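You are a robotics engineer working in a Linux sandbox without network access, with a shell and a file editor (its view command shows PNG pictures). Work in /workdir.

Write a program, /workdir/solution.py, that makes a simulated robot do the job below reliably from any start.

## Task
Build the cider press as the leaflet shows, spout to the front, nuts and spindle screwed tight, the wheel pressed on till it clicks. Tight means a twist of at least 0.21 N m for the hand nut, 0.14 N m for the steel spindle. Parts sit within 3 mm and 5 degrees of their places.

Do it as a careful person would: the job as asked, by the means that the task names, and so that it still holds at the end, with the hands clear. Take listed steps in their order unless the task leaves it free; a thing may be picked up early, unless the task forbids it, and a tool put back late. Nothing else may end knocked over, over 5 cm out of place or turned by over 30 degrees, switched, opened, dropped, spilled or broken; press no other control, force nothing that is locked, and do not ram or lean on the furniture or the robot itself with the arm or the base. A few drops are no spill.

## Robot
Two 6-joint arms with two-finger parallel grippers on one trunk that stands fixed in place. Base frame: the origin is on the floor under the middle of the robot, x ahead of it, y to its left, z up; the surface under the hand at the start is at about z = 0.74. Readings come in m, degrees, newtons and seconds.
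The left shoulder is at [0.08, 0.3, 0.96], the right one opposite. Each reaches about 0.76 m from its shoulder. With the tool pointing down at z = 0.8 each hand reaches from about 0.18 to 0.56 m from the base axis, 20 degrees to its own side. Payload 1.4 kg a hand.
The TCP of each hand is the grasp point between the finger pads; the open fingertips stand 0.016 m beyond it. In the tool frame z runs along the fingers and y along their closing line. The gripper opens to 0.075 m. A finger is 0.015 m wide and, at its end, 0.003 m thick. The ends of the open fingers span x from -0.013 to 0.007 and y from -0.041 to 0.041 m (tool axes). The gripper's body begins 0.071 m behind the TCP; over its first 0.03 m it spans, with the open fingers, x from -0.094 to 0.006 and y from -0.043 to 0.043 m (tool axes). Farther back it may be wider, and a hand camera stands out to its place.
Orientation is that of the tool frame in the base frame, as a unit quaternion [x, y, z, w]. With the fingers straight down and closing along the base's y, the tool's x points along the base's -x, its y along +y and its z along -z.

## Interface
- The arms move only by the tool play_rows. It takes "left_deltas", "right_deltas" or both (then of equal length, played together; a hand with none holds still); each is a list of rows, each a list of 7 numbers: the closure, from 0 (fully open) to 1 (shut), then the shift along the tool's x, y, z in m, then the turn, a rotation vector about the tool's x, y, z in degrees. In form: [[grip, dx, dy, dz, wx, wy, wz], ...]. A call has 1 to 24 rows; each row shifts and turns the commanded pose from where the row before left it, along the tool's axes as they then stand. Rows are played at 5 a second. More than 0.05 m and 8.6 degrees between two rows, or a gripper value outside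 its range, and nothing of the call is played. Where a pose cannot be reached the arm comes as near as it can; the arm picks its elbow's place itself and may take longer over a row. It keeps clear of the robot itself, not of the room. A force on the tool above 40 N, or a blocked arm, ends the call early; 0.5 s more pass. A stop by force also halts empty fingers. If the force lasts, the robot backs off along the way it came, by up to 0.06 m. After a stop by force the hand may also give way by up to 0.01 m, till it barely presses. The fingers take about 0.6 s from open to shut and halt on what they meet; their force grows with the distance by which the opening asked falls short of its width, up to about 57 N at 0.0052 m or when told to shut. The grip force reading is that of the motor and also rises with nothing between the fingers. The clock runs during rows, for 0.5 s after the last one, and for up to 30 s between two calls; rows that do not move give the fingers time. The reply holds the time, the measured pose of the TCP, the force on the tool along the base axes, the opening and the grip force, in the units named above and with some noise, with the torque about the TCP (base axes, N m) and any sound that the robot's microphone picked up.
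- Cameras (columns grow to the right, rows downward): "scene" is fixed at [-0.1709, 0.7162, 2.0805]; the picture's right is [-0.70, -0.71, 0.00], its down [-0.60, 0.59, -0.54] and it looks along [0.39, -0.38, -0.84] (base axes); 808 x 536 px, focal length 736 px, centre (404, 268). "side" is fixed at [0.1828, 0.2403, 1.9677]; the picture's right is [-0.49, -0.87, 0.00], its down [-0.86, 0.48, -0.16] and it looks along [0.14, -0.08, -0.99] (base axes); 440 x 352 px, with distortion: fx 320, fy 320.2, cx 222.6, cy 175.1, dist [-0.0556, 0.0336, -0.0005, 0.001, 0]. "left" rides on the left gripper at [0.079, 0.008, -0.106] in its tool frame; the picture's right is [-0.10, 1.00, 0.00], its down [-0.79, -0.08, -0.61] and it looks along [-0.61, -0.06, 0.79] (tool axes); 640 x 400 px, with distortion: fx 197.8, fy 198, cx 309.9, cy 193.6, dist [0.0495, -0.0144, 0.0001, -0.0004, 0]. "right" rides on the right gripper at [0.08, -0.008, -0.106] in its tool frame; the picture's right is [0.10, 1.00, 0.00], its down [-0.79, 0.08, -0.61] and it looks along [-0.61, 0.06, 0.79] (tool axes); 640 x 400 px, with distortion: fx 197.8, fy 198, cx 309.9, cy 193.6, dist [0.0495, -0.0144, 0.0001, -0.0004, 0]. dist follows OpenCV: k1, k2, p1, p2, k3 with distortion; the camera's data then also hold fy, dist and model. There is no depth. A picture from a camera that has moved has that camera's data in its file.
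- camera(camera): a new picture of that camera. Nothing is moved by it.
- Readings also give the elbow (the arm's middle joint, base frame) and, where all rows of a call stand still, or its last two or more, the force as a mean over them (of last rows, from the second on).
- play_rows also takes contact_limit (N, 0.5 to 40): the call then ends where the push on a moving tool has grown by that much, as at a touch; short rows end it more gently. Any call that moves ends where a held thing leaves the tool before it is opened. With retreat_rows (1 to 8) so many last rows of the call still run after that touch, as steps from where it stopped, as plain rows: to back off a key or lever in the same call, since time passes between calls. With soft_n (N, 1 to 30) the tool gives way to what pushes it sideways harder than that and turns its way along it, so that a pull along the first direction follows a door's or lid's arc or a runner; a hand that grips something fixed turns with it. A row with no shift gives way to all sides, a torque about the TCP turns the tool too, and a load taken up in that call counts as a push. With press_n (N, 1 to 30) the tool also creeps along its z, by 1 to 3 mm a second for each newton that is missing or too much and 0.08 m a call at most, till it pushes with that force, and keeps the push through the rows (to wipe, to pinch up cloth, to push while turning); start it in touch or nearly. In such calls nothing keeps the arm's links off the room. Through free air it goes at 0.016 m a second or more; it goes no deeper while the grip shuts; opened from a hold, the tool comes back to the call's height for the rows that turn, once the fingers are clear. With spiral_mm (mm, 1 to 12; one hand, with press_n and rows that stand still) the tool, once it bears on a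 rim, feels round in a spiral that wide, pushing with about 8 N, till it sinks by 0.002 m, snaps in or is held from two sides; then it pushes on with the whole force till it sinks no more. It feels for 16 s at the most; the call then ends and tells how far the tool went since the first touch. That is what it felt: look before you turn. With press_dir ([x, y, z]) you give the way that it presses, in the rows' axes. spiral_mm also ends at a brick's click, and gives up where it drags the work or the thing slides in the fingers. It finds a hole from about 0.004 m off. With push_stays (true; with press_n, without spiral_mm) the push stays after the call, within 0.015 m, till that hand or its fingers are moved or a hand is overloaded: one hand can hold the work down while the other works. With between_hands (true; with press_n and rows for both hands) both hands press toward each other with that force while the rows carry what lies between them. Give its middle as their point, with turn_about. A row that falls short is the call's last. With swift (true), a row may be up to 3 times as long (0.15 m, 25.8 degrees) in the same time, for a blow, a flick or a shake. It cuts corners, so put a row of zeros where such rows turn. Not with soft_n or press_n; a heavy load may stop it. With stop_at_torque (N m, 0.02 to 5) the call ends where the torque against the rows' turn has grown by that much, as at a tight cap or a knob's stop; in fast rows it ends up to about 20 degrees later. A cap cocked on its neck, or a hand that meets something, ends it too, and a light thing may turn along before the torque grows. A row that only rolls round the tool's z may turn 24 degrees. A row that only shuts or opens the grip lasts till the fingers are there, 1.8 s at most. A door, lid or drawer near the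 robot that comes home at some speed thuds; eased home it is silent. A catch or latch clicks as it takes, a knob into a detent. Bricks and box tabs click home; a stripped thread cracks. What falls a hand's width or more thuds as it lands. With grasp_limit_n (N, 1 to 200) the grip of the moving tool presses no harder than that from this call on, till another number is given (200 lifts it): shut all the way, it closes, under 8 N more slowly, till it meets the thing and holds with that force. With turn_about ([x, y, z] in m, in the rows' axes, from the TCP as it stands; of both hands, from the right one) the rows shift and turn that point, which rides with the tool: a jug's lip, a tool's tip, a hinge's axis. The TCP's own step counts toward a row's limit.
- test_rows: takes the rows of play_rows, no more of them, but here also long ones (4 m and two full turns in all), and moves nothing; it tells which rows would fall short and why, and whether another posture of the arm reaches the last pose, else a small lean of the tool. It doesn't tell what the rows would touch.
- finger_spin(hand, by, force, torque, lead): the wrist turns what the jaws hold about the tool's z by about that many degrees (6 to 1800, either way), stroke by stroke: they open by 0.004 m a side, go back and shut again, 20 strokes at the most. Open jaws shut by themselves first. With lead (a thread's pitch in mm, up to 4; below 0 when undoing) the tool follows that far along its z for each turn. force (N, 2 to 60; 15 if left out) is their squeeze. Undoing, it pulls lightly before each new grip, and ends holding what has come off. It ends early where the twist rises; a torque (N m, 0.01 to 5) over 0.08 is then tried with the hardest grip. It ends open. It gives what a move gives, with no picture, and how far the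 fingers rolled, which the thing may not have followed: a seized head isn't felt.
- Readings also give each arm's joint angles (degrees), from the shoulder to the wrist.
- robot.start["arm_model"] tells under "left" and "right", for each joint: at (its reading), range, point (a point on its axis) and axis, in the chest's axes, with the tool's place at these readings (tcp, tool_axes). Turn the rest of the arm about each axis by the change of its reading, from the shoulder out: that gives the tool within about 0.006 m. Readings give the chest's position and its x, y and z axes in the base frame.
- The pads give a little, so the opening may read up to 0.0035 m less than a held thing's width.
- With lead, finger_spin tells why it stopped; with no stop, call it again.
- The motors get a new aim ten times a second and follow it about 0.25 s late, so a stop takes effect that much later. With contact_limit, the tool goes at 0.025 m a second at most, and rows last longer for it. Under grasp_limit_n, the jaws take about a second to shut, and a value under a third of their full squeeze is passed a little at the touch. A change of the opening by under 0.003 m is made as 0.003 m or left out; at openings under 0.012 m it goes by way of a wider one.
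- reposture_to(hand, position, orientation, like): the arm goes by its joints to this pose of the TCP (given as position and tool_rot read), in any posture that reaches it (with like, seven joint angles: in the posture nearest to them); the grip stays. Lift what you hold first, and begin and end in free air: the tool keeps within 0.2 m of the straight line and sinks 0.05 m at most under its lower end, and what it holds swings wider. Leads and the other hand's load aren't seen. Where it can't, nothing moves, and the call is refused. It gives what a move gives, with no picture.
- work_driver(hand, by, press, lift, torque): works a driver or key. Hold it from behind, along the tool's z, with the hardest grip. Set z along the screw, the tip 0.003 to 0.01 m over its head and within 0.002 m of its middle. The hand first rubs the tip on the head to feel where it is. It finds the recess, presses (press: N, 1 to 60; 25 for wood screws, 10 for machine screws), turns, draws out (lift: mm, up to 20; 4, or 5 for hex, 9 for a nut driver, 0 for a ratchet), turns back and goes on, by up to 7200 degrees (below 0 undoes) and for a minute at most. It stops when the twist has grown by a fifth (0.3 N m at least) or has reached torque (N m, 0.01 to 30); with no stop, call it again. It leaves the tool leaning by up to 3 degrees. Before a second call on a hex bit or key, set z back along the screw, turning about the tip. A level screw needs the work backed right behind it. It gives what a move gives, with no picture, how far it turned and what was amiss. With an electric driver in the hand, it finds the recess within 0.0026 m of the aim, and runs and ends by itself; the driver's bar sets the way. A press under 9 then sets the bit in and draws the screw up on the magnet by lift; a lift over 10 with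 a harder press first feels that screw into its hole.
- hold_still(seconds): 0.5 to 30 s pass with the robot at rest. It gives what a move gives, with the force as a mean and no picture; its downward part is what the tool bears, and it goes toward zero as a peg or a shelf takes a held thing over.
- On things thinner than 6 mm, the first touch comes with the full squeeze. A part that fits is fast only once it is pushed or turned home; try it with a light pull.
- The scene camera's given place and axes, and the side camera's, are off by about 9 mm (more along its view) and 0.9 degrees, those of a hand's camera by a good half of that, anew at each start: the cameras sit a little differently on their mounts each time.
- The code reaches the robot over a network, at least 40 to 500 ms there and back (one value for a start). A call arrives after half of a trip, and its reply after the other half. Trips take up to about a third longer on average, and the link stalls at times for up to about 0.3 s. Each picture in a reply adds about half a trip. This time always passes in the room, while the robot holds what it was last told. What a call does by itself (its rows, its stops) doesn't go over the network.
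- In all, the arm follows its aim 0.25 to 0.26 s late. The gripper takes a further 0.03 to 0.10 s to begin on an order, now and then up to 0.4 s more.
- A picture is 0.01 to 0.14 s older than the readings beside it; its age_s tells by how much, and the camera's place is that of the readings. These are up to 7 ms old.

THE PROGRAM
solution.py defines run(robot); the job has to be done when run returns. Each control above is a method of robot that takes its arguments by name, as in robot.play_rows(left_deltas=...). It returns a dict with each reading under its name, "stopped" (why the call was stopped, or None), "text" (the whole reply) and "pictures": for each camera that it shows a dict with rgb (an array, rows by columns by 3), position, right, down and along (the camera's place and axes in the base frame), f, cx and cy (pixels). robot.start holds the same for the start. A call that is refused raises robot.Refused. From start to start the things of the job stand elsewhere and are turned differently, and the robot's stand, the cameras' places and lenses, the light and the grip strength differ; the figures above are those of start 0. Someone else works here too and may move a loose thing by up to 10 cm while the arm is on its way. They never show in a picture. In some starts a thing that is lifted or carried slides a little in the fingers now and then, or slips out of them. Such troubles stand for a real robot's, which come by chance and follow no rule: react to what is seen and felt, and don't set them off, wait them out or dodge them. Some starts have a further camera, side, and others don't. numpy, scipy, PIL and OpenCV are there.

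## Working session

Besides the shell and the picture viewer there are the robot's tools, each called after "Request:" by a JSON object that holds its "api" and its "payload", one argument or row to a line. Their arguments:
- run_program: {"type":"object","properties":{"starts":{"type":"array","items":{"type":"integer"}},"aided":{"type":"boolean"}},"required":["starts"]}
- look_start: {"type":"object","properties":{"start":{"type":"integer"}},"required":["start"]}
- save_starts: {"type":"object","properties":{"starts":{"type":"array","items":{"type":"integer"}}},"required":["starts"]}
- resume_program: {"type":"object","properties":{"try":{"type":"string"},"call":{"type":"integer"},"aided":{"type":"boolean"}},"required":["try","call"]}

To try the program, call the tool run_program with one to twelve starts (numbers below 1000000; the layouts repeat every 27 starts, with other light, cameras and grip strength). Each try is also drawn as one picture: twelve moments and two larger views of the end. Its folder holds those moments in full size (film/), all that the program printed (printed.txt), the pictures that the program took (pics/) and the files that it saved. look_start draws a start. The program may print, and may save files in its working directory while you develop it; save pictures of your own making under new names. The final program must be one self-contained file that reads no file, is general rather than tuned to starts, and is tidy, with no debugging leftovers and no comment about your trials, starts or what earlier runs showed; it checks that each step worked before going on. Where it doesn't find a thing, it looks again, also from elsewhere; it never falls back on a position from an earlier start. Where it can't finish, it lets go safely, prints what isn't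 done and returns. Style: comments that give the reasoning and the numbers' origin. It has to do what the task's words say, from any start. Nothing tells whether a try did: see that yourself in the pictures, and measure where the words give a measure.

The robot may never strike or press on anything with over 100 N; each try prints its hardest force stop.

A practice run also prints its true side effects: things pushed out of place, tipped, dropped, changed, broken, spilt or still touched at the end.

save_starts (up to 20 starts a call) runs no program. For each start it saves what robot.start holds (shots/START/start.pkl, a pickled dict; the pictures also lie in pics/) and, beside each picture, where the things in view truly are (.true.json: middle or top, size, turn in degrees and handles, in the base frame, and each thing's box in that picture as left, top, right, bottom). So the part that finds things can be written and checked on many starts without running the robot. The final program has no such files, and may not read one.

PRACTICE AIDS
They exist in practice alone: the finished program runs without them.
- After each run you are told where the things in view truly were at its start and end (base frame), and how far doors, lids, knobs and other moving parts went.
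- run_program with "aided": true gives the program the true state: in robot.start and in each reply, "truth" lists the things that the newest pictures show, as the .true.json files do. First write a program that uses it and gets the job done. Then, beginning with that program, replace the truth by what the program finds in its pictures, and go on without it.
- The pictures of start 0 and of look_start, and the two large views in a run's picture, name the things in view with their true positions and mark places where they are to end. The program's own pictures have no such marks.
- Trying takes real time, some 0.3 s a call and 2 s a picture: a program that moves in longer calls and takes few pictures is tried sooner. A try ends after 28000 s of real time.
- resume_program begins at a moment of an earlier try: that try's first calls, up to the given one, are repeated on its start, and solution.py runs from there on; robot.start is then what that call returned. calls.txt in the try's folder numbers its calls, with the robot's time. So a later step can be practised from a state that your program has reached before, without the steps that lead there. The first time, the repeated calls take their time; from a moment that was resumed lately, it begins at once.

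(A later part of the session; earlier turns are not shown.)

Request:
{"api": "resume_program", "payload": {
  "try": "028_start0",
  "call": 788,
  "aided": true
}}

```text
start 0: the program ran to its end; ended at 1956 s after 294 calls; force stops 0; side effects: cp spindle is still touched; picture: runs/031_start0/film.png
truly, at the start (base frame, m): juice pan middle [0.39, 0.422, 0.752], turned -180.0 degrees; slotted ring middle [0.616, 0.355, 0.75], turned 120.0 degrees; oak stave middle [0.299, -0.105, 0.798], turned -90.0 degrees; oak stave middle [0.299, -0.159, 0.798], turned -90.0 degrees; oak stave middle [0.299, -0.213, 0.798], turned -90.0 degrees; oak stave middle [0.299, -0.267, 0.798], turned -90.0 degrees; oak stave middle [0.349, -0.105, 0.798], turned -90.0 degrees; oak stave middle [0.349, -0.159, 0.798], turned -90.0 degrees; oak stave middle [0.349, -0.213, 0.798], turned -90.0 degrees; oak stave middle [0.349, -0.267, 0.798], turned -90.0 degrees; top hoop middle [0.537, -0.157, 0.749], turned 26.0 degrees; wooden ram middle [0.461, -0.354, 0.798], turned 89.0 degrees; cross beam middle [0.311, 0.08, 0.751], turned -94.0 degrees; hand nut middle [0.329, 0.549, 0.749], turned -113.0 degrees; hand nut middle [0.392, 0.281, 0.749], turned -89.0 degrees; steel spindle middle [0.298, -0.366, 0.751], turned -77.0 degrees
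truly, at the end (base frame, m): juice pan middle [0.48, 0.101, 0.774], turned -90.0 degrees; slotted ring middle [0.497, 0.101, 0.776], turned 90.0 degrees; oak stave middle [0.539, 0.143, 0.82], turned -45.0 degrees; oak stave middle [0.454, 0.058, 0.82], turned -45.0 degrees; oak stave middle [0.539, 0.058, 0.82], turned -135.0 degrees; oak stave middle [0.497, 0.041, 0.82], turned 180.0 degrees; oak stave middle [0.557, 0.101, 0.82], turned -90.0 degrees; oak stave middle [0.497, 0.161, 0.82], turned 0.0 degrees; oak stave middle [0.437, 0.1, 0.82], turned -90.0 degrees; oak stave middle [0.454, 0.143, 0.82], turned -135.0 degrees; top hoop middle [0.496, 0.1, 0.867], turned 0.0 degrees; wooden ram middle [0.496, 0.1, 0.832], turned 165.0 degrees; cross beam middle [0.494, 0.1, 0.916], turned 90.0 degrees; hand nut middle [0.495, -0.022, 0.936], turned 138.0 degrees; hand nut middle [0.495, 0.222, 0.936], turned -114.0 degrees; steel spindle middle [0.493, 0.099, 0.944], turned -135.0 degrees
  0.2] w28.8  
    turn 22 90.0 0.03 0.6 1016  F [ 0.4 -1.4 -0.2] w28.8  
    turn 23 7.5 0.07 0.3 1021  F [-0.3  0.5  0.2] w28.8  
    turn 23 15.0 0.04 0.3 1022  F [ 0.2 -0.1  0. ] w28.8  
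    turn 23 22.5 0.02 0.3 1023  F [0.7 0.2 0.3] w28.8  
    turn 23 30.0 -0.02 0.3 1024  F [-1.8  0.8 -0.3] w28.8  
    turn 23 37.5 0.00 0.3 1025  F [0.4 0.1 0.1] w28.8  
    turn 23 45.0 0.04 0.3 1026  F [-1.7 -0.8 -0.4] w28.8  
    turn 23 52.5 0.02 0.3 1027  F [-0.5  0.7 -0.2] w28.8  
    turn 23 60.0 0.03 0.3 1028  F [-1.1  0.4 -0.1] w28.8  
    turn 23 67.5 0.00 0.3 1029  F [ 0.3 -0.1 -0.2] w28.8  
    turn 23 75.0 0.05 0.3 1030  F [ 0.7 -0.1 -0.9] w28.8  
    turn 23 82.5 0.08 0.3 1031  F [ 0.1 -1.9 -1.2] w28.8  
    turn 23 90.0 -0.01 0.3 1032  F [-0.4 -0.2  0.5] w28.8  
    turn 24 7.5 0.06 -0.0 1037  F [-0.4 -0.9  0.1] w28.8  
    turn 24 15.0 0.04 -0.0 1038  F [-0.2  1.3  0.2] w28.8  
    turn 24 22.5 0.05 -0.0 1039  F [-0.5  1.   0.3] w28.8  
    turn 24 30.0 0.06 -0.0 1040  F [ 0.1 -0.2  0.3] w28.8  
    turn 24 37.5 0.15 -0.0 1041  F [ 0.5 -1.3  0.5] w28.8  
    turn 24 45.0 0.17 -0.0 1042  F [ 0.  -0.7 -0.4] w28.8  
    turn 24 52.5 0.36 -0.0 1043  F [-1.2 -0.6 -0.6] w28.8  
    turn 24 60.0 0.43 -0.0 1044  F [ 0.3 -1.2  0.7] w28.6  
    turn 24 67.5 0.52 -0.0 1045  F [-0.5 -1.   0.7] w28.8  
[([495, -22, 936], 138.0), ([495, 222, 936], -114.0)]
== snap nut2 call 1049 t 1898.5
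fetch spindle direct 1.6
  #1055 r cam 2.1mm 0.23° (0.1s) bas91/48
  #1058 r cam 0.3mm 0.06° (0.1s) bas86/29
  #1061 r cam 0.7mm 0.11° (0.1s) bas76/21 pan25/8
  #1065 r cam 0.5mm 0.12° (0.1s) bas83/31 spi*82/128
held [54.7 0.4 26.8 | 146.4 0.2 -104.4] 0.0286
== snap sp_above call 1068 t 1936.2
tilt 70.43839279160393 [40.03 28.14 92.61 -7.48 -5.12 -3.44]
  #1069 r cam 1.4mm 0.24° (0.1s) bas100/22 spi*90/122
  #1075 r cam 0.2mm 0.06° (0.1s) bas100/21 spi*88/121
    hover 1075 [0.1 0.0 12.7 | 0.5 0.0 0.2] F [-0.7  0.1 -1.2] w28.6  
    down 1076 [1.2 -1.2 10.0 | 0.3 0.2 0.1] F [ 0.5  0.6 -0.8] w28.6  
    down 1077 [-1.5 2.4 -0.1 | 0.2 0.1 0.2] F [ 0.7 -0.2 -0.7] w28.6  
  #1078 r cam 1.6mm 0.11° (0.2s) bas90/22 spi*90/102
    look 1078 [-0.3 1.1 0.1 | 0.2 0.2 0.1] F [ 0.7 -0.2 -0.7] w28.6  
[([493, 98, 955], -135.0)]
== snap sp_in call 1078 t 1948.3
  #1082 r cam 1.3mm 0.11° (0.2s) bas95/20 spi*91/85
    look 1082 [-0.7 0.9 -10.5 | -0.4 0.9 -0.1] F [ 1.5  1.3 -0.5] w28.6  
[([493, 99, 944], -135.0)]
== snap sp_coaxed call 1082 t 1956.2
time 700 wait 687 robot 1956 calls 1082
```

```bash
cd /workdir; cat runs/031_start0/printed.txt | cut -c1-150 | awk '/turn [0-9]/{printf "%s:%s/%s/%s ", $2,$3,$4,$5; next} {print}' | head -70
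```

```text
strokes left 90.0 51.000000000000014
0:7.5/0.02/0.9 0:15.0/0.04/0.9 0:22.5/0.03/0.9 0:30.0/0.04/0.9 0:37.5/0.03/0.9 0:45.0/0.00/0.9 0:52.5/0.04/0.9 0:60.0/-0.02/0.9 0:67.5/0.04/0.9 0:75.0/0.04/0.9 0:82.5/0.01/0.9 0:90.0/0.01/0.9 1:7.5/0.05/0.5 1:15.0/0.06/0.5 1:22.5/0.05/0.5 1:30.0/0.04/0.5 1:37.5/0.04/0.5 1:45.0/0.05/0.5 1:52.5/0.04/0.5 1:60.0/0.00/0.5 1:67.5/0.03/0.5 1:75.0/0.05/0.5 1:82.5/0.01/0.5 1:90.0/-0.02/0.5 2:7.5/0.06/0.3 2:15.0/0.14/0.3 2:22.5/0.16/0.3 2:30.0/0.24/0.3 2:37.5/0.39/0.3 2:45.0/0.61/0.3 [([495, -22, 936], 138.0), ([392, 281, 749], -89.0)]
== snap nut1 call 842 t 1464.9
fetch nut direct 0.6
  #845 l cam 1.5mm 0.15° (0.1s) bas96/155
  #848 l cam 0.8mm 0.23° (0.1s) bas96/135
  #851 l cam 0.6mm 0.21° (0.2s) bas98/120
  #854 l cam 0.4mm 0.14° (0.2s) bas96/127 nut*100/44
  #857 l cam 0.6mm 0.12° (0.2s) bas95/45 nut*100/43
  #862 l cam 0.2mm 0.03° (0.2s) bas93/46 nut*100/43
    hover 862 [0.3 0.3 15.5 | -0.1 -0.5 0.3] F [-0.3  0.9 -0.2] w28.6  
    down 863 [0.4 1.1 10.8 | 0.1 0.0 0.5] F [-1.  -0.6 -0.4] w28.6  
    down 864 [-0.1 -0.3 3.8 | 0.1 -0.1 -0.3] F [ 1.1 -0.6  0.1] w28.6  
  #865 l cam 0.5mm 0.12° (0.2s) bas85/99 nut*97/43
    look 865 [-0.0 -0.1 4.0 | 0.1 -0.1 -0.3] F [ 1.1 -0.6  0.1] w28.6  
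  #868 l cam 0.3mm 0.10° (0.2s) bas100/56
    left 868 [0.7 0.2 0.2 | 0.1 -1.0 -0.2] F [ 0.7  0.1 -0.2] w45.8  
== snap nut2_on call 868 t 1504.9
[([495, -22, 936], 138.0), ([495, 222, 944], -83.0)]
strokes left 90.0 32.99999999999999
0:90.0/0.02/7.4 1:90.0/0.01/7.1 2:90.0/0.05/6.8 3:90.0/0.05/6.6 4:90.0/0.01/6.2 5:90.0/0.02/5.9 6:90.0/0.04/5.5 7:90.0/0.03/5.2 8:90.0/0.05/5.0 9:90.0/0.04/4.7 10:90.0/0.03/4.5 11:90.0/0.07/4.2 12:90.0/0.01/3.7 13:90.0/0.05/3.4 14:90.0/0.07/3.1 15:90.0/0.01/2.7 16:90.0/0.06/2.5 17:90.0/0.04/2.2 18:90.0/0.05/1.9 19:90.0/0.07/1.5 20:90.0/0.02/1.2 21:7.5/0.06/1.0 21:15.0/0.01/1.0 21:22.5/0.05/1.0 21:30.0/0.03/1.0 21:37.5/0.07/1.0 21:45.0/0.08/1.0 21:52.5/0.03/1.0 21:60.0/0.01/1.0 21:67.5/0.03/1.0 21:75.0/0.01/1.0 21:82.5/0.01/1.0 21:90.0/0.02/1.0 22:7.5/0.05/0.6 22:15.0/0.03/0.6 22:22.5/0.06/0.6 22:30.0/0.06/0.6 22:37.5/0.03/0.6 22:45.0/0.03/0.6 22:52.5/0.04/0.6 22:60.0/0.00/0.6 22:67.5/-0.01/0.6 22:75.0/-0.03/0.6 22:82.5/0.04/0.6 22:90.0/0.03/0.6 23:7.5/0.07/0.3 23:15.0/0.04/0.3 23:22.5/0.02/0.3 23:30.0/-0.02/0.3 23:37.5/0.00/0.3 23:45.0/0.04/0.3 23:52.5/0.02/0.3 23:60.0/0.03/0.3 23:67.5/0.00/0.3 23:75.0/0.05/0.3 23:82.5/0.08/0.3 23:90.0/-0.01/0.3 24:7.5/0.06/-0.0 24:15.0/0.04/-0.0 24:22.5/0.05/-0.0 24:30.0/0.06/-0.0 24:37.5/0.15/-0.0 24:45.0/0.17/-0.0 24:52.5/0.36/-0.0 24:60.0/0.43/-0.0 24:67.5/0.52/-0.0 [([495, -22, 936], 138.0), ([495, 222, 936], -114.0)]
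== snap nut2 call 1049 t 1898.5
fetch spindle direct 1.6
  #1055 r cam 2.1mm 0.23° (0.1s) bas91/48
  #1058 r cam 0.3mm 0.06° (0.1s) bas86/29
  #1061 r cam 0.7mm 0.11° (0.1s) bas76/21 pan25/8
  #1065 r cam 0.5mm 0.12° (0.1s) bas83/31 spi*82/128
held [54.7 0.4 26.8 | 146.4 0.2 -104.4] 0.0286
== snap sp_above call 1068 t 1936.2
tilt 70.43839279160393 [40.03 28.14 92.61 -7.48 -5.12 -3.44]
  #1069 r cam 1.4mm 0.24° (0.1s) bas100/22 spi*90/122
  #1075 r cam 0.2mm 0.06° (0.1s) bas100/21 spi*88/121
    hover 1075 [0.1 0.0 12.7 | 0.5 0.0 0.2] F [-0.7  0.1 -1.2] w28.6  
    down 1076 [1.2 -1.2 10.0 | 0.3 0.2 0.1] F [ 0.5  0.6 -0.8] w28.6  
    down 1077 [-1.5 2.4 -0.1 | 0.2 0.1 0.2] F [ 0.7 -0.2 -0.7] w28.6  
  #1078 r cam 1.6mm 0.11° (0.2s) bas90/22 spi*90/102
    look 1078 [-0.3 1.1 0.1 | 0.2 0.2 0.1] F [ 0.7 -0.2 -0.7] w28.6  
[([493, 98, 955], -135.0)]
== snap sp_in call 1078 t 1948.3
  #1082 r cam 1.3mm 0.11° (0.2s) bas95/20 spi*91/85
    look 1082 [-0.7 0.9 -10.5 | -0.4 0.9 -0.1] F [ 1.5  1.3 -0.5] w28.6  
[([493, 99, 944], -135.0)]
== snap sp_coaxed call 1082 t 1956.2
time 700 wait 687 robot 1956 calls 1082
```

```bash
cd /workdir; ls; wc -l dev/src/*.py
```

```text
__pycache__
dev
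montage.py
pics
runs
shots
solution.py
start0
tmp
   253 dev/src/10_geometry.py
   114 dev/src/20_robot.py
   104 dev/src/30_parts.py
   256 dev/src/40_vision.py
   245 dev/src/50_arm.py
   213 dev/src/60_world.py
   103 dev/src/65_search.py
   120 dev/src/70_routes.py
    58 dev/src/75_holds.py
   114 dev/src/80_survey.py
   179 dev/src/85_handling.py
   171 dev/src/87_fetching.py
    61 dev/src/88_screwing.py
  1991 total
```

```bash
cd /workdir/dev; cat src/10_geometry.py src/20_robot.py src/30_parts.py
```

```text
import functools
import heapq
import itertools

import cv2
import numpy as np
from scipy.spatial import ConvexHull
from scipy.spatial.transform import Rotation

# --------------------------------------------------------------------------------------
# Poses.  Lengths are in m, angles in degrees, a pose is a 4 x 4 matrix or a stack of them.
# A step is a small change of pose: three shifts, then a rotation vector.
# --------------------------------------------------------------------------------------

MM = 0.001
TABLE_Z = 0.74
UP = np.array([0.0, 0.0, 1.0])


def shift(x=0.0, y=0.0, z=0.0):
    x, y, z = np.broadcast_arrays(x, y, z)
    pose = np.zeros(x.shape + (4, 4)) + np.eye(4)
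    pose[..., 0, 3], pose[..., 1, 3], pose[..., 2, 3] = x, y, z
    return pose


def _turn(angle, i, j):
    angle = np.radians(angle)
    pose = np.zeros(np.shape(angle) + (4, 4)) + np.eye(4)
    pose[..., i, i] = pose[..., j, j] = np.cos(angle)
    pose[..., j, i] = np.sin(angle)
    pose[..., i, j] = -np.sin(angle)
    return pose


def turn_x(angle):
    return _turn(angle, 1, 2)


def turn_y(angle):
    return _turn(angle, 2, 0)


def turn_z(angle):
    return _turn(angle, 0, 1)


def pose_of(rotation, place):
    pose = shift(*np.moveaxis(np.asarray(place, float), -1, 0))
    pose[..., :3, :3] = rotation.as_matrix()
    return pose


def moved(pose, by):
    """The pose shifted along the axes of the frame that it is given in."""
    return shift(*np.moveaxis(np.asarray(by, float), -1, 0)) @ pose


def inverse(pose):
    back = np.zeros_like(pose) + np.eye(4)
    back[..., :3, :3] = np.swapaxes(pose[..., :3, :3], -1, -2)
    back[..., :3, 3] = -(back[..., :3, :3] @ pose[..., :3, 3:])[..., 0]
    return back


def apply(pose, points):
    points = np.asarray(points, float)
    if pose.ndim == 2:
        return points @ pose[:3, :3].T + pose[:3, 3]
    return points @ np.swapaxes(pose[..., :3, :3], -1, -2) + pose[..., None, :3, 3]


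def from_step(step):
    step = np.asarray(step, float)
    return pose_of(Rotation.from_rotvec(np.radians(step[..., 3:])), step[..., :3])


def to_step(pose):
    turn = np.degrees(Rotation.from_matrix(pose[..., :3, :3]).as_rotvec())
    return np.concatenate([pose[..., :3, 3], turn], -1)


def carry_step(pose):
    """Matrix that takes a small step in a pose's own axes to the frame that the pose is given in."""
    axes = pose[:3, :3]
    return np.block([[axes, np.radians(np.cross(pose[:3, 3], axes.T).T)], [np.zeros((3, 3)), axes]])


def yaw_of(pose):
    return np.degrees(np.arctan2(pose[..., 1, 0] - pose[..., 0, 1], pose[..., 0, 0] + pose[..., 1, 1]))


def lean_of(pose):
    """Angle between a pose's z and the z of the frame that it is given in."""
    return np.degrees(np.arccos(np.clip(pose[..., 2, 2], -1, 1)))


def wrap(angle, period=360.0):
    return (angle + period / 2) % period - period / 2


def unit(vector):
    return vector / np.maximum(np.linalg.norm(vector, axis=-1, keepdims=True), 1e-12)


def size(vector):
    return np.linalg.norm(vector, axis=-1)


# --------------------------------------------------------------------------------------
# Shapes: unions of convex solids, each spanned through a stack of like polygons, given in mm.
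# --------------------------------------------------------------------------------------

GREY, WOOD, RED, BLACK, STEEL, HIDDEN = range(6)


def polygon(sides, apothem):
    """Regular polygon with a flat facing +x."""
    angle = np.radians((np.arange(sides) + 0.5) * 360 / sides)
    return apothem / np.cos(np.pi / sides) * np.c_[np.cos(angle), np.sin(angle)]


def circle(radius, sides=20):
    return polygon(sides, radius * (1 + 2 * np.cos(np.pi / sides)) / 3)


def oblong(x0, x1, y0, y1):
    return np.array([[x1, y0], [x1, y1], [x0, y1], [x0, y0]])


def stack(levels, stuff, at=np.eye(4), smooth=False):
    """A solid through (polygon, height) pairs.  A smooth one has no creases between its sides."""
    return [(np.array([apply(at, np.c_[ring, np.full(len(ring), z)]) for ring, z in levels]) * MM, stuff, smooth)]


def solid(outline, z0, z1, stuff, at=np.eye(4), smooth=False):
    return stack([(outline, z0), (outline, z1)], stuff, at, smooth)


def turned(profile, stuff, at=np.eye(4), sides=20):
    return stack([(circle(radius, sides), z) for radius, z in profile], stuff, at, True)


def rod(radius, z0, z1, stuff, at=np.eye(4), sides=20):
    return turned([(radius, z0), (radius, z1)], stuff, at, sides)


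def board(x, y, z, bevel):
    """A piece of wood, twice x by twice y, with all its edges broken."""
    def outline(inward):
        quarter = np.array([[x - inward, y - bevel - 0.4 * inward], [x - bevel - 0.4 * inward, y - inward]])
        half = np.vstack([quarter, quarter[::-1] * [-1, 1]])
        return np.vstack([half, -half])

    return stack([(outline(bevel), 0), (outline(0), bevel), (outline(0), z - bevel), (outline(bevel), z)], WOOD, smooth=True)


def wall(profile, stuff, outline=functools.partial(polygon, 8), smooth=False):
    """A ring with this (inner radius, outer radius, height) profile, one solid for each side."""
    rings = [(outline(inner), outline(outer), z) for inner, outer, z in profile]
    return [stack([(np.array([outer[k - 1], outer[k], inner[k], inner[k - 1]]), z) for inner, outer, z in rings],
                  stuff, smooth=smooth)[0] for k in range(len(rings[0][0]))]


def hoop(inner, outer, height, stuff, sides):
    return wall([(inner, outer, 0), (inner, outer, height)], stuff, functools.partial(circle, sides=sides), True)


class Shape:
    """Solids with their planes (to cast rays at and to keep clear of) and their edges (to find in pictures)."""

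    def __init__(self, solids):
        self.solids = solids
        most = max(rings[1:, :, 0].size for rings, _, _ in solids) + 2
        self.normals = np.zeros((len(solids), most, 3))
        self.offsets = np.ones((len(solids), most))
        self.stuff = np.array([stuff for _, stuff, _ in solids])
        self.lumps = [rings.reshape(-1, 3) for rings, _, _ in solids]
        self.corners = np.vstack(self.lumps)
        self.middles = np.array([corners.mean(0) for corners in self.lumps])
        self.radii = np.array([size(corners - corners.mean(0)).max() for corners in self.lumps])
        self.middle = (self.corners.min(0) + self.corners.max(0)) / 2
        self.half = self.corners.max(0) - self.middle
        self.radius = size(self.corners - self.middle).max()
        edges, first = [], 0
        for index, (rings, _, smooth) in enumerate(solids):
            after = np.roll(rings, -1, 1)
            caps = np.cross(rings - rings[:, :1], after - rings[:, :1]).sum(1)[[0, -1]]
            normals = unit(np.vstack([caps, *np.cross(after[1:] - rings[:-1], rings[1:] - after[:-1])]))
            centres = np.vstack([rings.mean(1)[[0, -1]], *(rings[:-1] + rings[1:] + after[:-1] + after[1:]) / 4])
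            normals *= np.sign(((centres - self.middles[index]) * normals).sum(1))[:, None]
            self.normals[index, :len(normals)] = normals
            self.offsets[index, :len(normals)] = (normals * centres).sum(1)
            count = rings.shape[1]
            corner = first + np.arange(len(rings) * count).reshape(-1, count)
            side = corner[:-1] - first + 2
            below, above = np.vstack([np.zeros(count, int), side]), np.vstack([side, np.ones(count, int)])
            # Columns: two corners, the solid, two faces, and whether it shows only in outline.
            for columns in ((corner, np.roll(corner, -1, 1), index, below, above,
                             (normals[below] * normals[above]).sum(-1) > 0.5),
                            (corner[:-1], corner[1:], index, side, np.roll(side, 1, 1), smooth and count > 4)):
                edges.append(np.stack(np.broadcast_arrays(*columns), -1).reshape(-1, 6))
            first += corner.size
        self.edges = np.vstack(edges).astype(int)

    def cast(self, origin, rays):
        """For unit rays from one origin: those that hit, with distance, stuff and normal, nearest last."""

        def passes(middles, radii, chosen):
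            along = chosen @ (middles - origin).T
            return (((middles - origin) ** 2).sum(-1) - along ** 2 < radii ** 2) & (along > -radii)

        near = np.flatnonzero(passes(self.middle, self.radius, rays))
        ray, index = np.nonzero(passes(self.middles, self.radii, rays[near]))
        ray = near[ray]
        slope = np.einsum("nfi,ni->nf", self.normals[index], rays[ray])
        slope[np.abs(slope) < 1e-9] = 1e-9
        reach = (self.offsets - self.normals @ origin)[index] / slope
        enter = np.where(slope < 0, reach, -np.inf)
        face, enter = enter.argmax(1), enter.max(1)
        hits = np.flatnonzero((enter > 0) & (enter < np.where(slope > 0, reach, np.inf).min(1)))
        hits = hits[np.argsort(-enter[hits])]
        return ray[hits], enter[hits], self.stuff[index[hits]], self.normals[index[hits], face[hits]]

    def distances(self, points, within):
        """Distance of each point from the shape; infinite where it is surely over `within`."""
        found = np.full(len(points), np.inf)
        near = np.flatnonzero((np.abs(points - self.middle) - self.half).max(1) < within)
        apart = (points[near] ** 2).sum(1)[:, None] - 2 * points[near] @ self.middles.T + (self.middles ** 2).sum(1)
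        point, index = np.nonzero(apart < (self.radii + within[near, None]) ** 2)
        beyond = np.einsum("nfi,ni->nf", self.normals[index], points[near[point]]) - self.offsets[index]
        caps, sides = beyond[:, :2].max(1), beyond[:, 2:].max(1)
        np.minimum.at(found, near[point], np.where(np.minimum(caps, sides) > 0, np.hypot(caps, sides),
                                                   np.maximum(caps, sides)))
        return found

    def edges_from(self, origin):
        """Corner pairs of the edges that may show from this point."""
        facing = self.normals @ origin > self.offsets
        one, other = (facing[self.edges[:, 2], self.edges[:, k]] for k in (3, 4))
        return self.edges[np.where(self.edges[:, 5] > 0, one != other, one | other), :2]

    def cloud(self):
        """Evenly spread points of the shape, which stand for it while it is carried."""
        rng = np.random.default_rng(0)
        points = np.vstack([self.corners] + [rng.dirichlet(np.full(len(corners), 0.08), 30 + int(1e5 * r * r)) @ corners
                                             for corners, r in zip(self.lumps, self.radii)])
        apart, chosen = size(points - self.middle) + 1, []
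        while len(chosen) < 130 and apart.max() > 8 * MM:
            chosen.append(apart.argmax())
            apart = np.minimum(apart, size(points - points[chosen[-1]]))
        return points[chosen]
# --------------------------------------------------------------------------------------
# The robot's build.  Link lengths and joint ranges are those of robot.start["arm_model"],
# with the joints' signs chosen alike for both arms.
# --------------------------------------------------------------------------------------

SIDE = {"left": 1, "right": -1}
LOW = np.array([-148.0, -88, 2, -88, -88, -118])
HIGH = np.array([148.0, 118, 175, 88, 88, 118])
UPPER_ARM, FOREARM = 0.264, np.hypot(0.06, 0.245)
STRAIGHT = np.degrees(np.arctan2(0.06, 0.245))
WRIST_TO_TOOL = shift(0.044, 0, 0.1663)
LINKS = ((np.eye(4), turn_z, 2), (shift(0.02), turn_y, 1), (shift(z=UPPER_ARM), turn_y, 1),
         (shift(-0.06, 0, 0.245), turn_y, 1), (shift(z=0.074), turn_x, 0), (np.eye(4), turn_z, 2))
# The widest opening, and how far the middle of the pads lies beyond the TCP.
WIDEST, PAD = 0.075, 0.008


def shoulder(hand):
    return shift(0.06, 0.3 * SIDE[hand], 0.96)


def frames(hand, joints):
    """Poses of the six links and, last, of the tool."""
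    found = [shoulder(hand)]
    for k, (link, turn, _) in enumerate(LINKS):
        found.append(found[-1] @ link @ turn(joints[..., k]))
    return found[1:] + [found[-1] @ WRIST_TO_TOOL]


def joints_for(hand, tool):
    """Joint angles with the elbow up; a pose out of reach gives an elbow beyond straight."""
    wrist = (inverse(shoulder(hand)) @ tool @ inverse(WRIST_TO_TOOL))[..., :3, 3]
    swing = np.degrees(np.arctan2(wrist[..., 1], wrist[..., 0]))
    axes = turn_z(-swing) @ tool
    pitch = np.arctan2(axes[..., 0, 2], axes[..., 2, 2]) % (2 * np.pi)
    out = np.hypot(wrist[..., 0], wrist[..., 1]) - 0.02 - 0.074 * np.sin(pitch)
    up = wrist[..., 2] - 0.074 * np.cos(pitch)
    bend = np.arccos(np.clip((out ** 2 + up ** 2 - UPPER_ARM ** 2 - FOREARM ** 2) / (2 * UPPER_ARM * FOREARM), -1, 1))
    lift = np.degrees(np.arctan2(out, up) - np.arctan2(FOREARM * np.sin(bend), UPPER_ARM + FOREARM * np.cos(bend)))
    elbow = np.degrees(bend) + STRAIGHT
    return np.stack([swing, lift, elbow, np.degrees(pitch) - lift - elbow,
                     np.degrees(np.arcsin(np.clip(-axes[..., 1, 2], -1, 1))),
                     np.degrees(np.arctan2(axes[..., 1, 0], axes[..., 1, 1]))], -1)


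def joint_axes(links):
    return (np.stack([pose[..., :3, axis] for pose, (_, _, axis) in zip(links, LINKS)], -2),
            np.stack([pose[..., :3, 3] for pose in links[:6]], -2))


def joint_torques(links, point, force, torque=(0, 0, 0)):
    """What a force at a point of the hand, and a torque on the hand, come to at each joint."""
    axes, places = joint_axes(links)
    return (axes * (np.cross(point[..., None, :] - places, force) + torque)).sum(-1)


def own_weight(links):
    """Rough torques of the arm's own weight; they only scale the bending that is calibrated."""
    total = 0
    for k, mass, middle in ((1, 1.24, (0, 0, 0.132)), (2, 0.85, (-0.054, 0, 0.12)), (3, 0.46, (-0.05, 0, 0.058)),
                            (4, 0.35, (0, 0, 0.004)), (5, 0.7, (0.005, 0, 0.08))):
        total = total + joint_torques(links, (links[k] @ (*middle, 1))[..., :3], -9.81 * mass * UP) * (np.arange(6) <= k)
    return total


def strain(joints):
    """Cost of a posture: small in the middle of the joints' ranges, infinite where there is no room to correct."""
    room = np.minimum(joints - LOW, HIGH - joints)
    bend = joints[..., 2] - STRAIGHT
    cost = ((7 / np.maximum(room, 1)) ** 2).sum(-1) + (28 / np.maximum(bend, 1)) ** 2
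    return np.where((room.min(-1) > 4) & (bend > 13), cost, np.inf)


# Sections of a finger in mm, from its outline in the hand cameras' pictures: z, the two ends in x, thickness.
FINGER = np.array([(15.5, -1.4, 2.9, 1.6), (12, -4.4, 7, 2.7), (-5.3, -17.8, 5, 7.1), (-33, -37.8, 5.4, 16.7),
                   (-47, -58, 6, 23), (-57, -92, 6, 26), (-70, -92, 6, 26)])

# Balls round the rest of the arm in mm: link (6 is the tool), middle, radius.
BALLS = np.array([(6, x, y, -84, 20) for x in (-10, -44, -78) for y in (-32, 0, 32)]
                 + [(6, -44, 0, z, 34) for z in (-115, -145, -175)]
                 + [(6, x, 0, -118, 9) for x in (0, 16, 32, 48, 64)] + [(6, 88, 0, -116, 21)]
                 + [(3, x, 0, z, 33) for x, z in ((-45, 74), (-50, 37), (0, 0))]
                 + [(2, -58, 0, z, 35) for z in (45, 85, 125, 165, 205)] + [(2, -15, 0, 0, 52)]
                 + [(1, 0, 0, z, 42) for z in (80, 130, 180, 220)])


def balls_at(links):
    poses = np.stack(np.broadcast_arrays(*links), -3)[..., BALLS[:, 0], :3, :]
    return (poses[..., :3] @ (BALLS[:, 1:4, None] * MM))[..., 0] + poses[..., 3]


@functools.cache
def finger_points(width_mm):
    """Points on both fingers, each with the radius that covers the gaps between them."""
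    points = []
    for z in (15.5, 12, 7, 1, -6, -14, -23, -33, -44, -56, -68):
        far, near, thick = (np.interp(-z, -FINGER[:, 0], FINGER[:, k]) for k in (1, 2, 3))
        for x in np.linspace(far, near, 2 + int((near - far) / (10 - 0.15 * z))):
            points += [(x, side * (width_mm / 2 + y), z, 0.05 * (16 - z)) for side in (1, -1) for y in (0, thick)]
    return np.array(points) * MM


@functools.cache
def hand_shape(width_mm):
    """The hand as its camera sees it.  The open fingers' ends have true edges; the rest only hides things."""
    solids = solid(oblong(-95, 8, -62, 62), -101, -52, HIDDEN)
    for side in (1, -1):
        at = shift(0, side * (width_mm / 2 - 0.6)) @ np.diag([1, side, 1, 1])
        for k, pair in enumerate(zip(FINGER[1:], FINGER)):
            plain = k < 3 and width_mm > 73
            grow = 0 if plain else 1.2
            low, high = (oblong(far - grow, near + grow, -grow / 2, thick + grow) for _, far, near, thick in pair)
            solids += stack([(low, pair[0][0]), (high, pair[1][0] + grow * (k == 0))], BLACK if plain else HIDDEN, at)
    return Shape(solids)
# --------------------------------------------------------------------------------------
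# The parts.  Sizes are in mm, fitted to the parts' edges in close pictures.  A part's frame
# lies in the middle of its underside, with z up as it sits in the press.
# --------------------------------------------------------------------------------------


class Grip:
    """Two opposite faces to hold a part by: their middle, the closing line (its y), width and free gap.

    The fingertips reach `past` that middle.
    """

    def __init__(self, middle, axes, width, gap=7, cost=0.0, past=7.5):
        self.pose, self.depth = shift(*np.array(middle) * MM) @ axes, (FINGER[0, 0] - past) * MM
        self.width, self.opening, self.cost = width * MM, (width + 2 * gap) * MM, cost


class Kind:
    """What is known of a kind of part.

    `turns` is how many times in a full turn it looks alike, `rests` are the poses in which it can lie
    on a table (the one that it comes in first), and `mass` is in kg.
    """

    def __init__(self, name, solids, turns, grips=(), rests=(np.eye(4),), mass=0.0, rise=25):
        self.name, self.shape, self.turns, self.grips, self.mass = name, Shape(solids), turns, grips, mass
        self.rise = rise * MM
        self.alike = turn_z(np.arange(turns) * 360 / turns)
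        self.rests = [moved(rest, -UP * apply(rest, self.shape.corners)[:, 2].min()) for rest in rests]


ROUND = 24
PLATE, PLATE_TOP, ROD_Y, SHOULDER_Z, ROD_TOP = (112, 148), 22, 122, 165.5, 204.8
PAN_FLOOR, BOSS_TOP, SLOT_FLOOR, RING_TOP, STAVE_TOP, RAM_TOP, BEAM_TOP = 3.6, 12, 4, 20, 100, 115.6, 22
ACROSS_X, ACROSS_Y, ACROSS_Z = turn_z(90), np.eye(4), turn_x(90)


def base_solids():
    solids = board(*PLATE, PLATE_TOP, 2)
    for side in (1, -1):
        solids += rod(8, PLATE_TOP, SHOULDER_Z, STEEL, shift(0, side * ROD_Y))
        solids += turned([(3.6, SHOULDER_Z), (3.6, ROD_TOP - 1.4), (2.4, ROD_TOP)], STEEL, shift(0, side * ROD_Y), 12)
        solids += turned([(5, PLATE_TOP), (5, 34.7), (2.9, 38.1)], BLACK, shift(-104.5, side * 19.5), 12)
        for x in (73, -73):
            solids += turned([(7, PLATE_TOP), (7, 25.7), (4.2, 31)], BLACK, shift(x, side * 73), 12)
    return solids


def ring_solids():
    inner, slot_in, slot_out, outer = 50.5, 54.8, 66, 70.4
    solids = []
    for low, high, top in ((inner, slot_in, RING_TOP), (slot_in, slot_out, SLOT_FLOOR), (slot_out, outer, RING_TOP)):
        solids += wall([(low, high, 0), (low, high, top)], BLACK)
    end = np.array([[slot_in, 20.3], [slot_out, 20.3], polygon(8, slot_out)[0]])
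    between = np.vstack([end, (end[1::-1] * [1, -1]) @ turn_z(45)[:2, :2].T])
    return solids + [solid(between, SLOT_FLOOR, RING_TOP, BLACK, turn_z(45 * k))[0] for k in range(8)]


def stave_solids(at=np.eye(4)):
    return stack([(oblong(-20, 20, -half, half), z) for half, z in ((5, 0), (5, 93.5), (3.5, STAVE_TOP))], WOOD, at)


def beam_solids():
    solids = solid(oblong(-138, 138, -16, 16), 0, BEAM_TOP, RED)
    for x, radius in ((-ROD_Y, 4), (0, 5.9), (ROD_Y, 4)):
        solids += rod(radius, -0.05, BEAM_TOP + 0.05, BLACK, shift(x), 12)
    return solids


def wheel_solids():
    solids = hoop(35, 44, 9, RED, 24) + turned([(13, 0), (13, 22.6), (12.3, 23.3)], RED)
    return solids + [solid(oblong(10, 36, -3.8, 3.8), 1, 7.2, RED, turn_z(60 * k))[0] for k in range(6)]


BASE = Kind("base", base_solids(), 1)
RACK = Kind("rack", solid(oblong(-112, 112, -46, 46), 0, 29.5, WOOD), 2)
CUP = Kind("cup", rod(28.2, 0, 7, WOOD) + rod(14, 7, 49, WOOD) + rod(8, 48.5, 49.1, HIDDEN), ROUND)
BOWL = Kind("bowl", hoop(92.3, 94.8, 23, STEEL, 48) + rod(92.7, 0, PAN_FLOOR, STEEL, sides=24)
            + stack([(polygon(8, r), z) for r, z in ((49.6, PAN_FLOOR), (49.6, 8), (47.3, BOSS_TOP))], STEEL), 8)
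SPOUT = Shape([solid(oblong(-127.7, -94, *across), *upward, STEEL)[0] for across, upward in
               (((-12.8, 12.8), (0, 3)), ((-12.8, -10.3), (3, 13)), ((10.3, 12.8), (3, 13)))])
PAN = Kind("pan", BOWL.shape.solids + SPOUT.solids, 1, mass=0.2,
           grips=[Grip(apply(turn_z(a), (93.6, 0, 16)), turn_z(a + 90), 2.2, 8) for a in range(-150, 151, 15)])
RING = Kind("ring", ring_solids(), 8, [Grip((60.4, 0, 16), ACROSS_X, 20, 5)], mass=0.1)
STAVE = Kind("stave", stave_solids(), 2, mass=0.03, rise=32,
             grips=[Grip((0, 0, 86), ACROSS_Y, 10), Grip((0, 0, 88), ACROSS_X, 40, 3.5, cost=1.0),
                    Grip((0, 0, 55), ACROSS_Y, 10, cost=1.0), Grip((0, 0, 55), ACROSS_X, 40, 3.5, cost=2.0)])
RACK_SLOTS = [shift(x, y, 8) for x in (-81, -27, 27, 81) for y in (-25, 25)]
FULL_RACK = Kind("rack of staves", RACK.shape.solids + [stave_solids(slot)[0] for slot in RACK_SLOTS], 2)
HOOP = Kind("hoop", wall([(50.4, 71.6, 0), (50.4, 71.6, 15.8), (52.1, 69.9, 17.5)], RED), 8,
            [Grip((61, 0, 12), ACROSS_X, 21.2)], mass=0.08)
RAM = Kind("ram", rod(48.5, 0, 14.8, WOOD, sides=32) + rod(14, 14.8, 107.5, WOOD) + rod(14.2, 107.5, RAM_TOP, STEEL), ROUND,
           [Grip((0, 0, 102), ACROSS_Y, 28, 8)], mass=0.1)
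BEAM = Kind("beam", beam_solids(), 2, mass=0.2,
            grips=[Grip((x, 0, 12.5), ACROSS_Y, 32, cost=abs(x) / 50) for x in (0, -30, 30, -60, 60)]
            + [Grip((x, 0, 11), ACROSS_Z, 22, 5, cost=abs(x) / 50) for x in (-18, 18, -45, 45)])
NUT = Kind("nut", rod(9.3, 0, 5.8, BLACK) + solid(polygon(8, 14.8), 5.8, 18.4, BLACK), 8,
           [Grip((0, 0, 13.5), ACROSS_X, 29.6, 8)], mass=0.02)
SPINDLE = Kind("spindle", turned([(4.3, 0), (5.7, 1.5), (5.7, 50)], STEEL, sides=12) + solid(polygon(6, 13), 50, 64.5, STEEL)
               + rod(4.2, 64.5, 78.3, STEEL, sides=12), 6,
               [Grip((0, 0, 57), ACROSS_X, 26, 9), Grip((0, 0, 57), ACROSS_Y, 30, 6, cost=0.5)]
               + [Grip((0, 0, 40), turn_z(a), 11.4, 5, cost=1.0, past=4.5) for a in (0, 15, 30, 45)], [turn_y(-81)], mass=0.06)
WHEEL = Kind("wheel", wheel_solids(), 6, mass=0.04,
             grips=[Grip((0, 0, 19), turn_z(a), 26) for a in (0, 15, 30, 45)])
```

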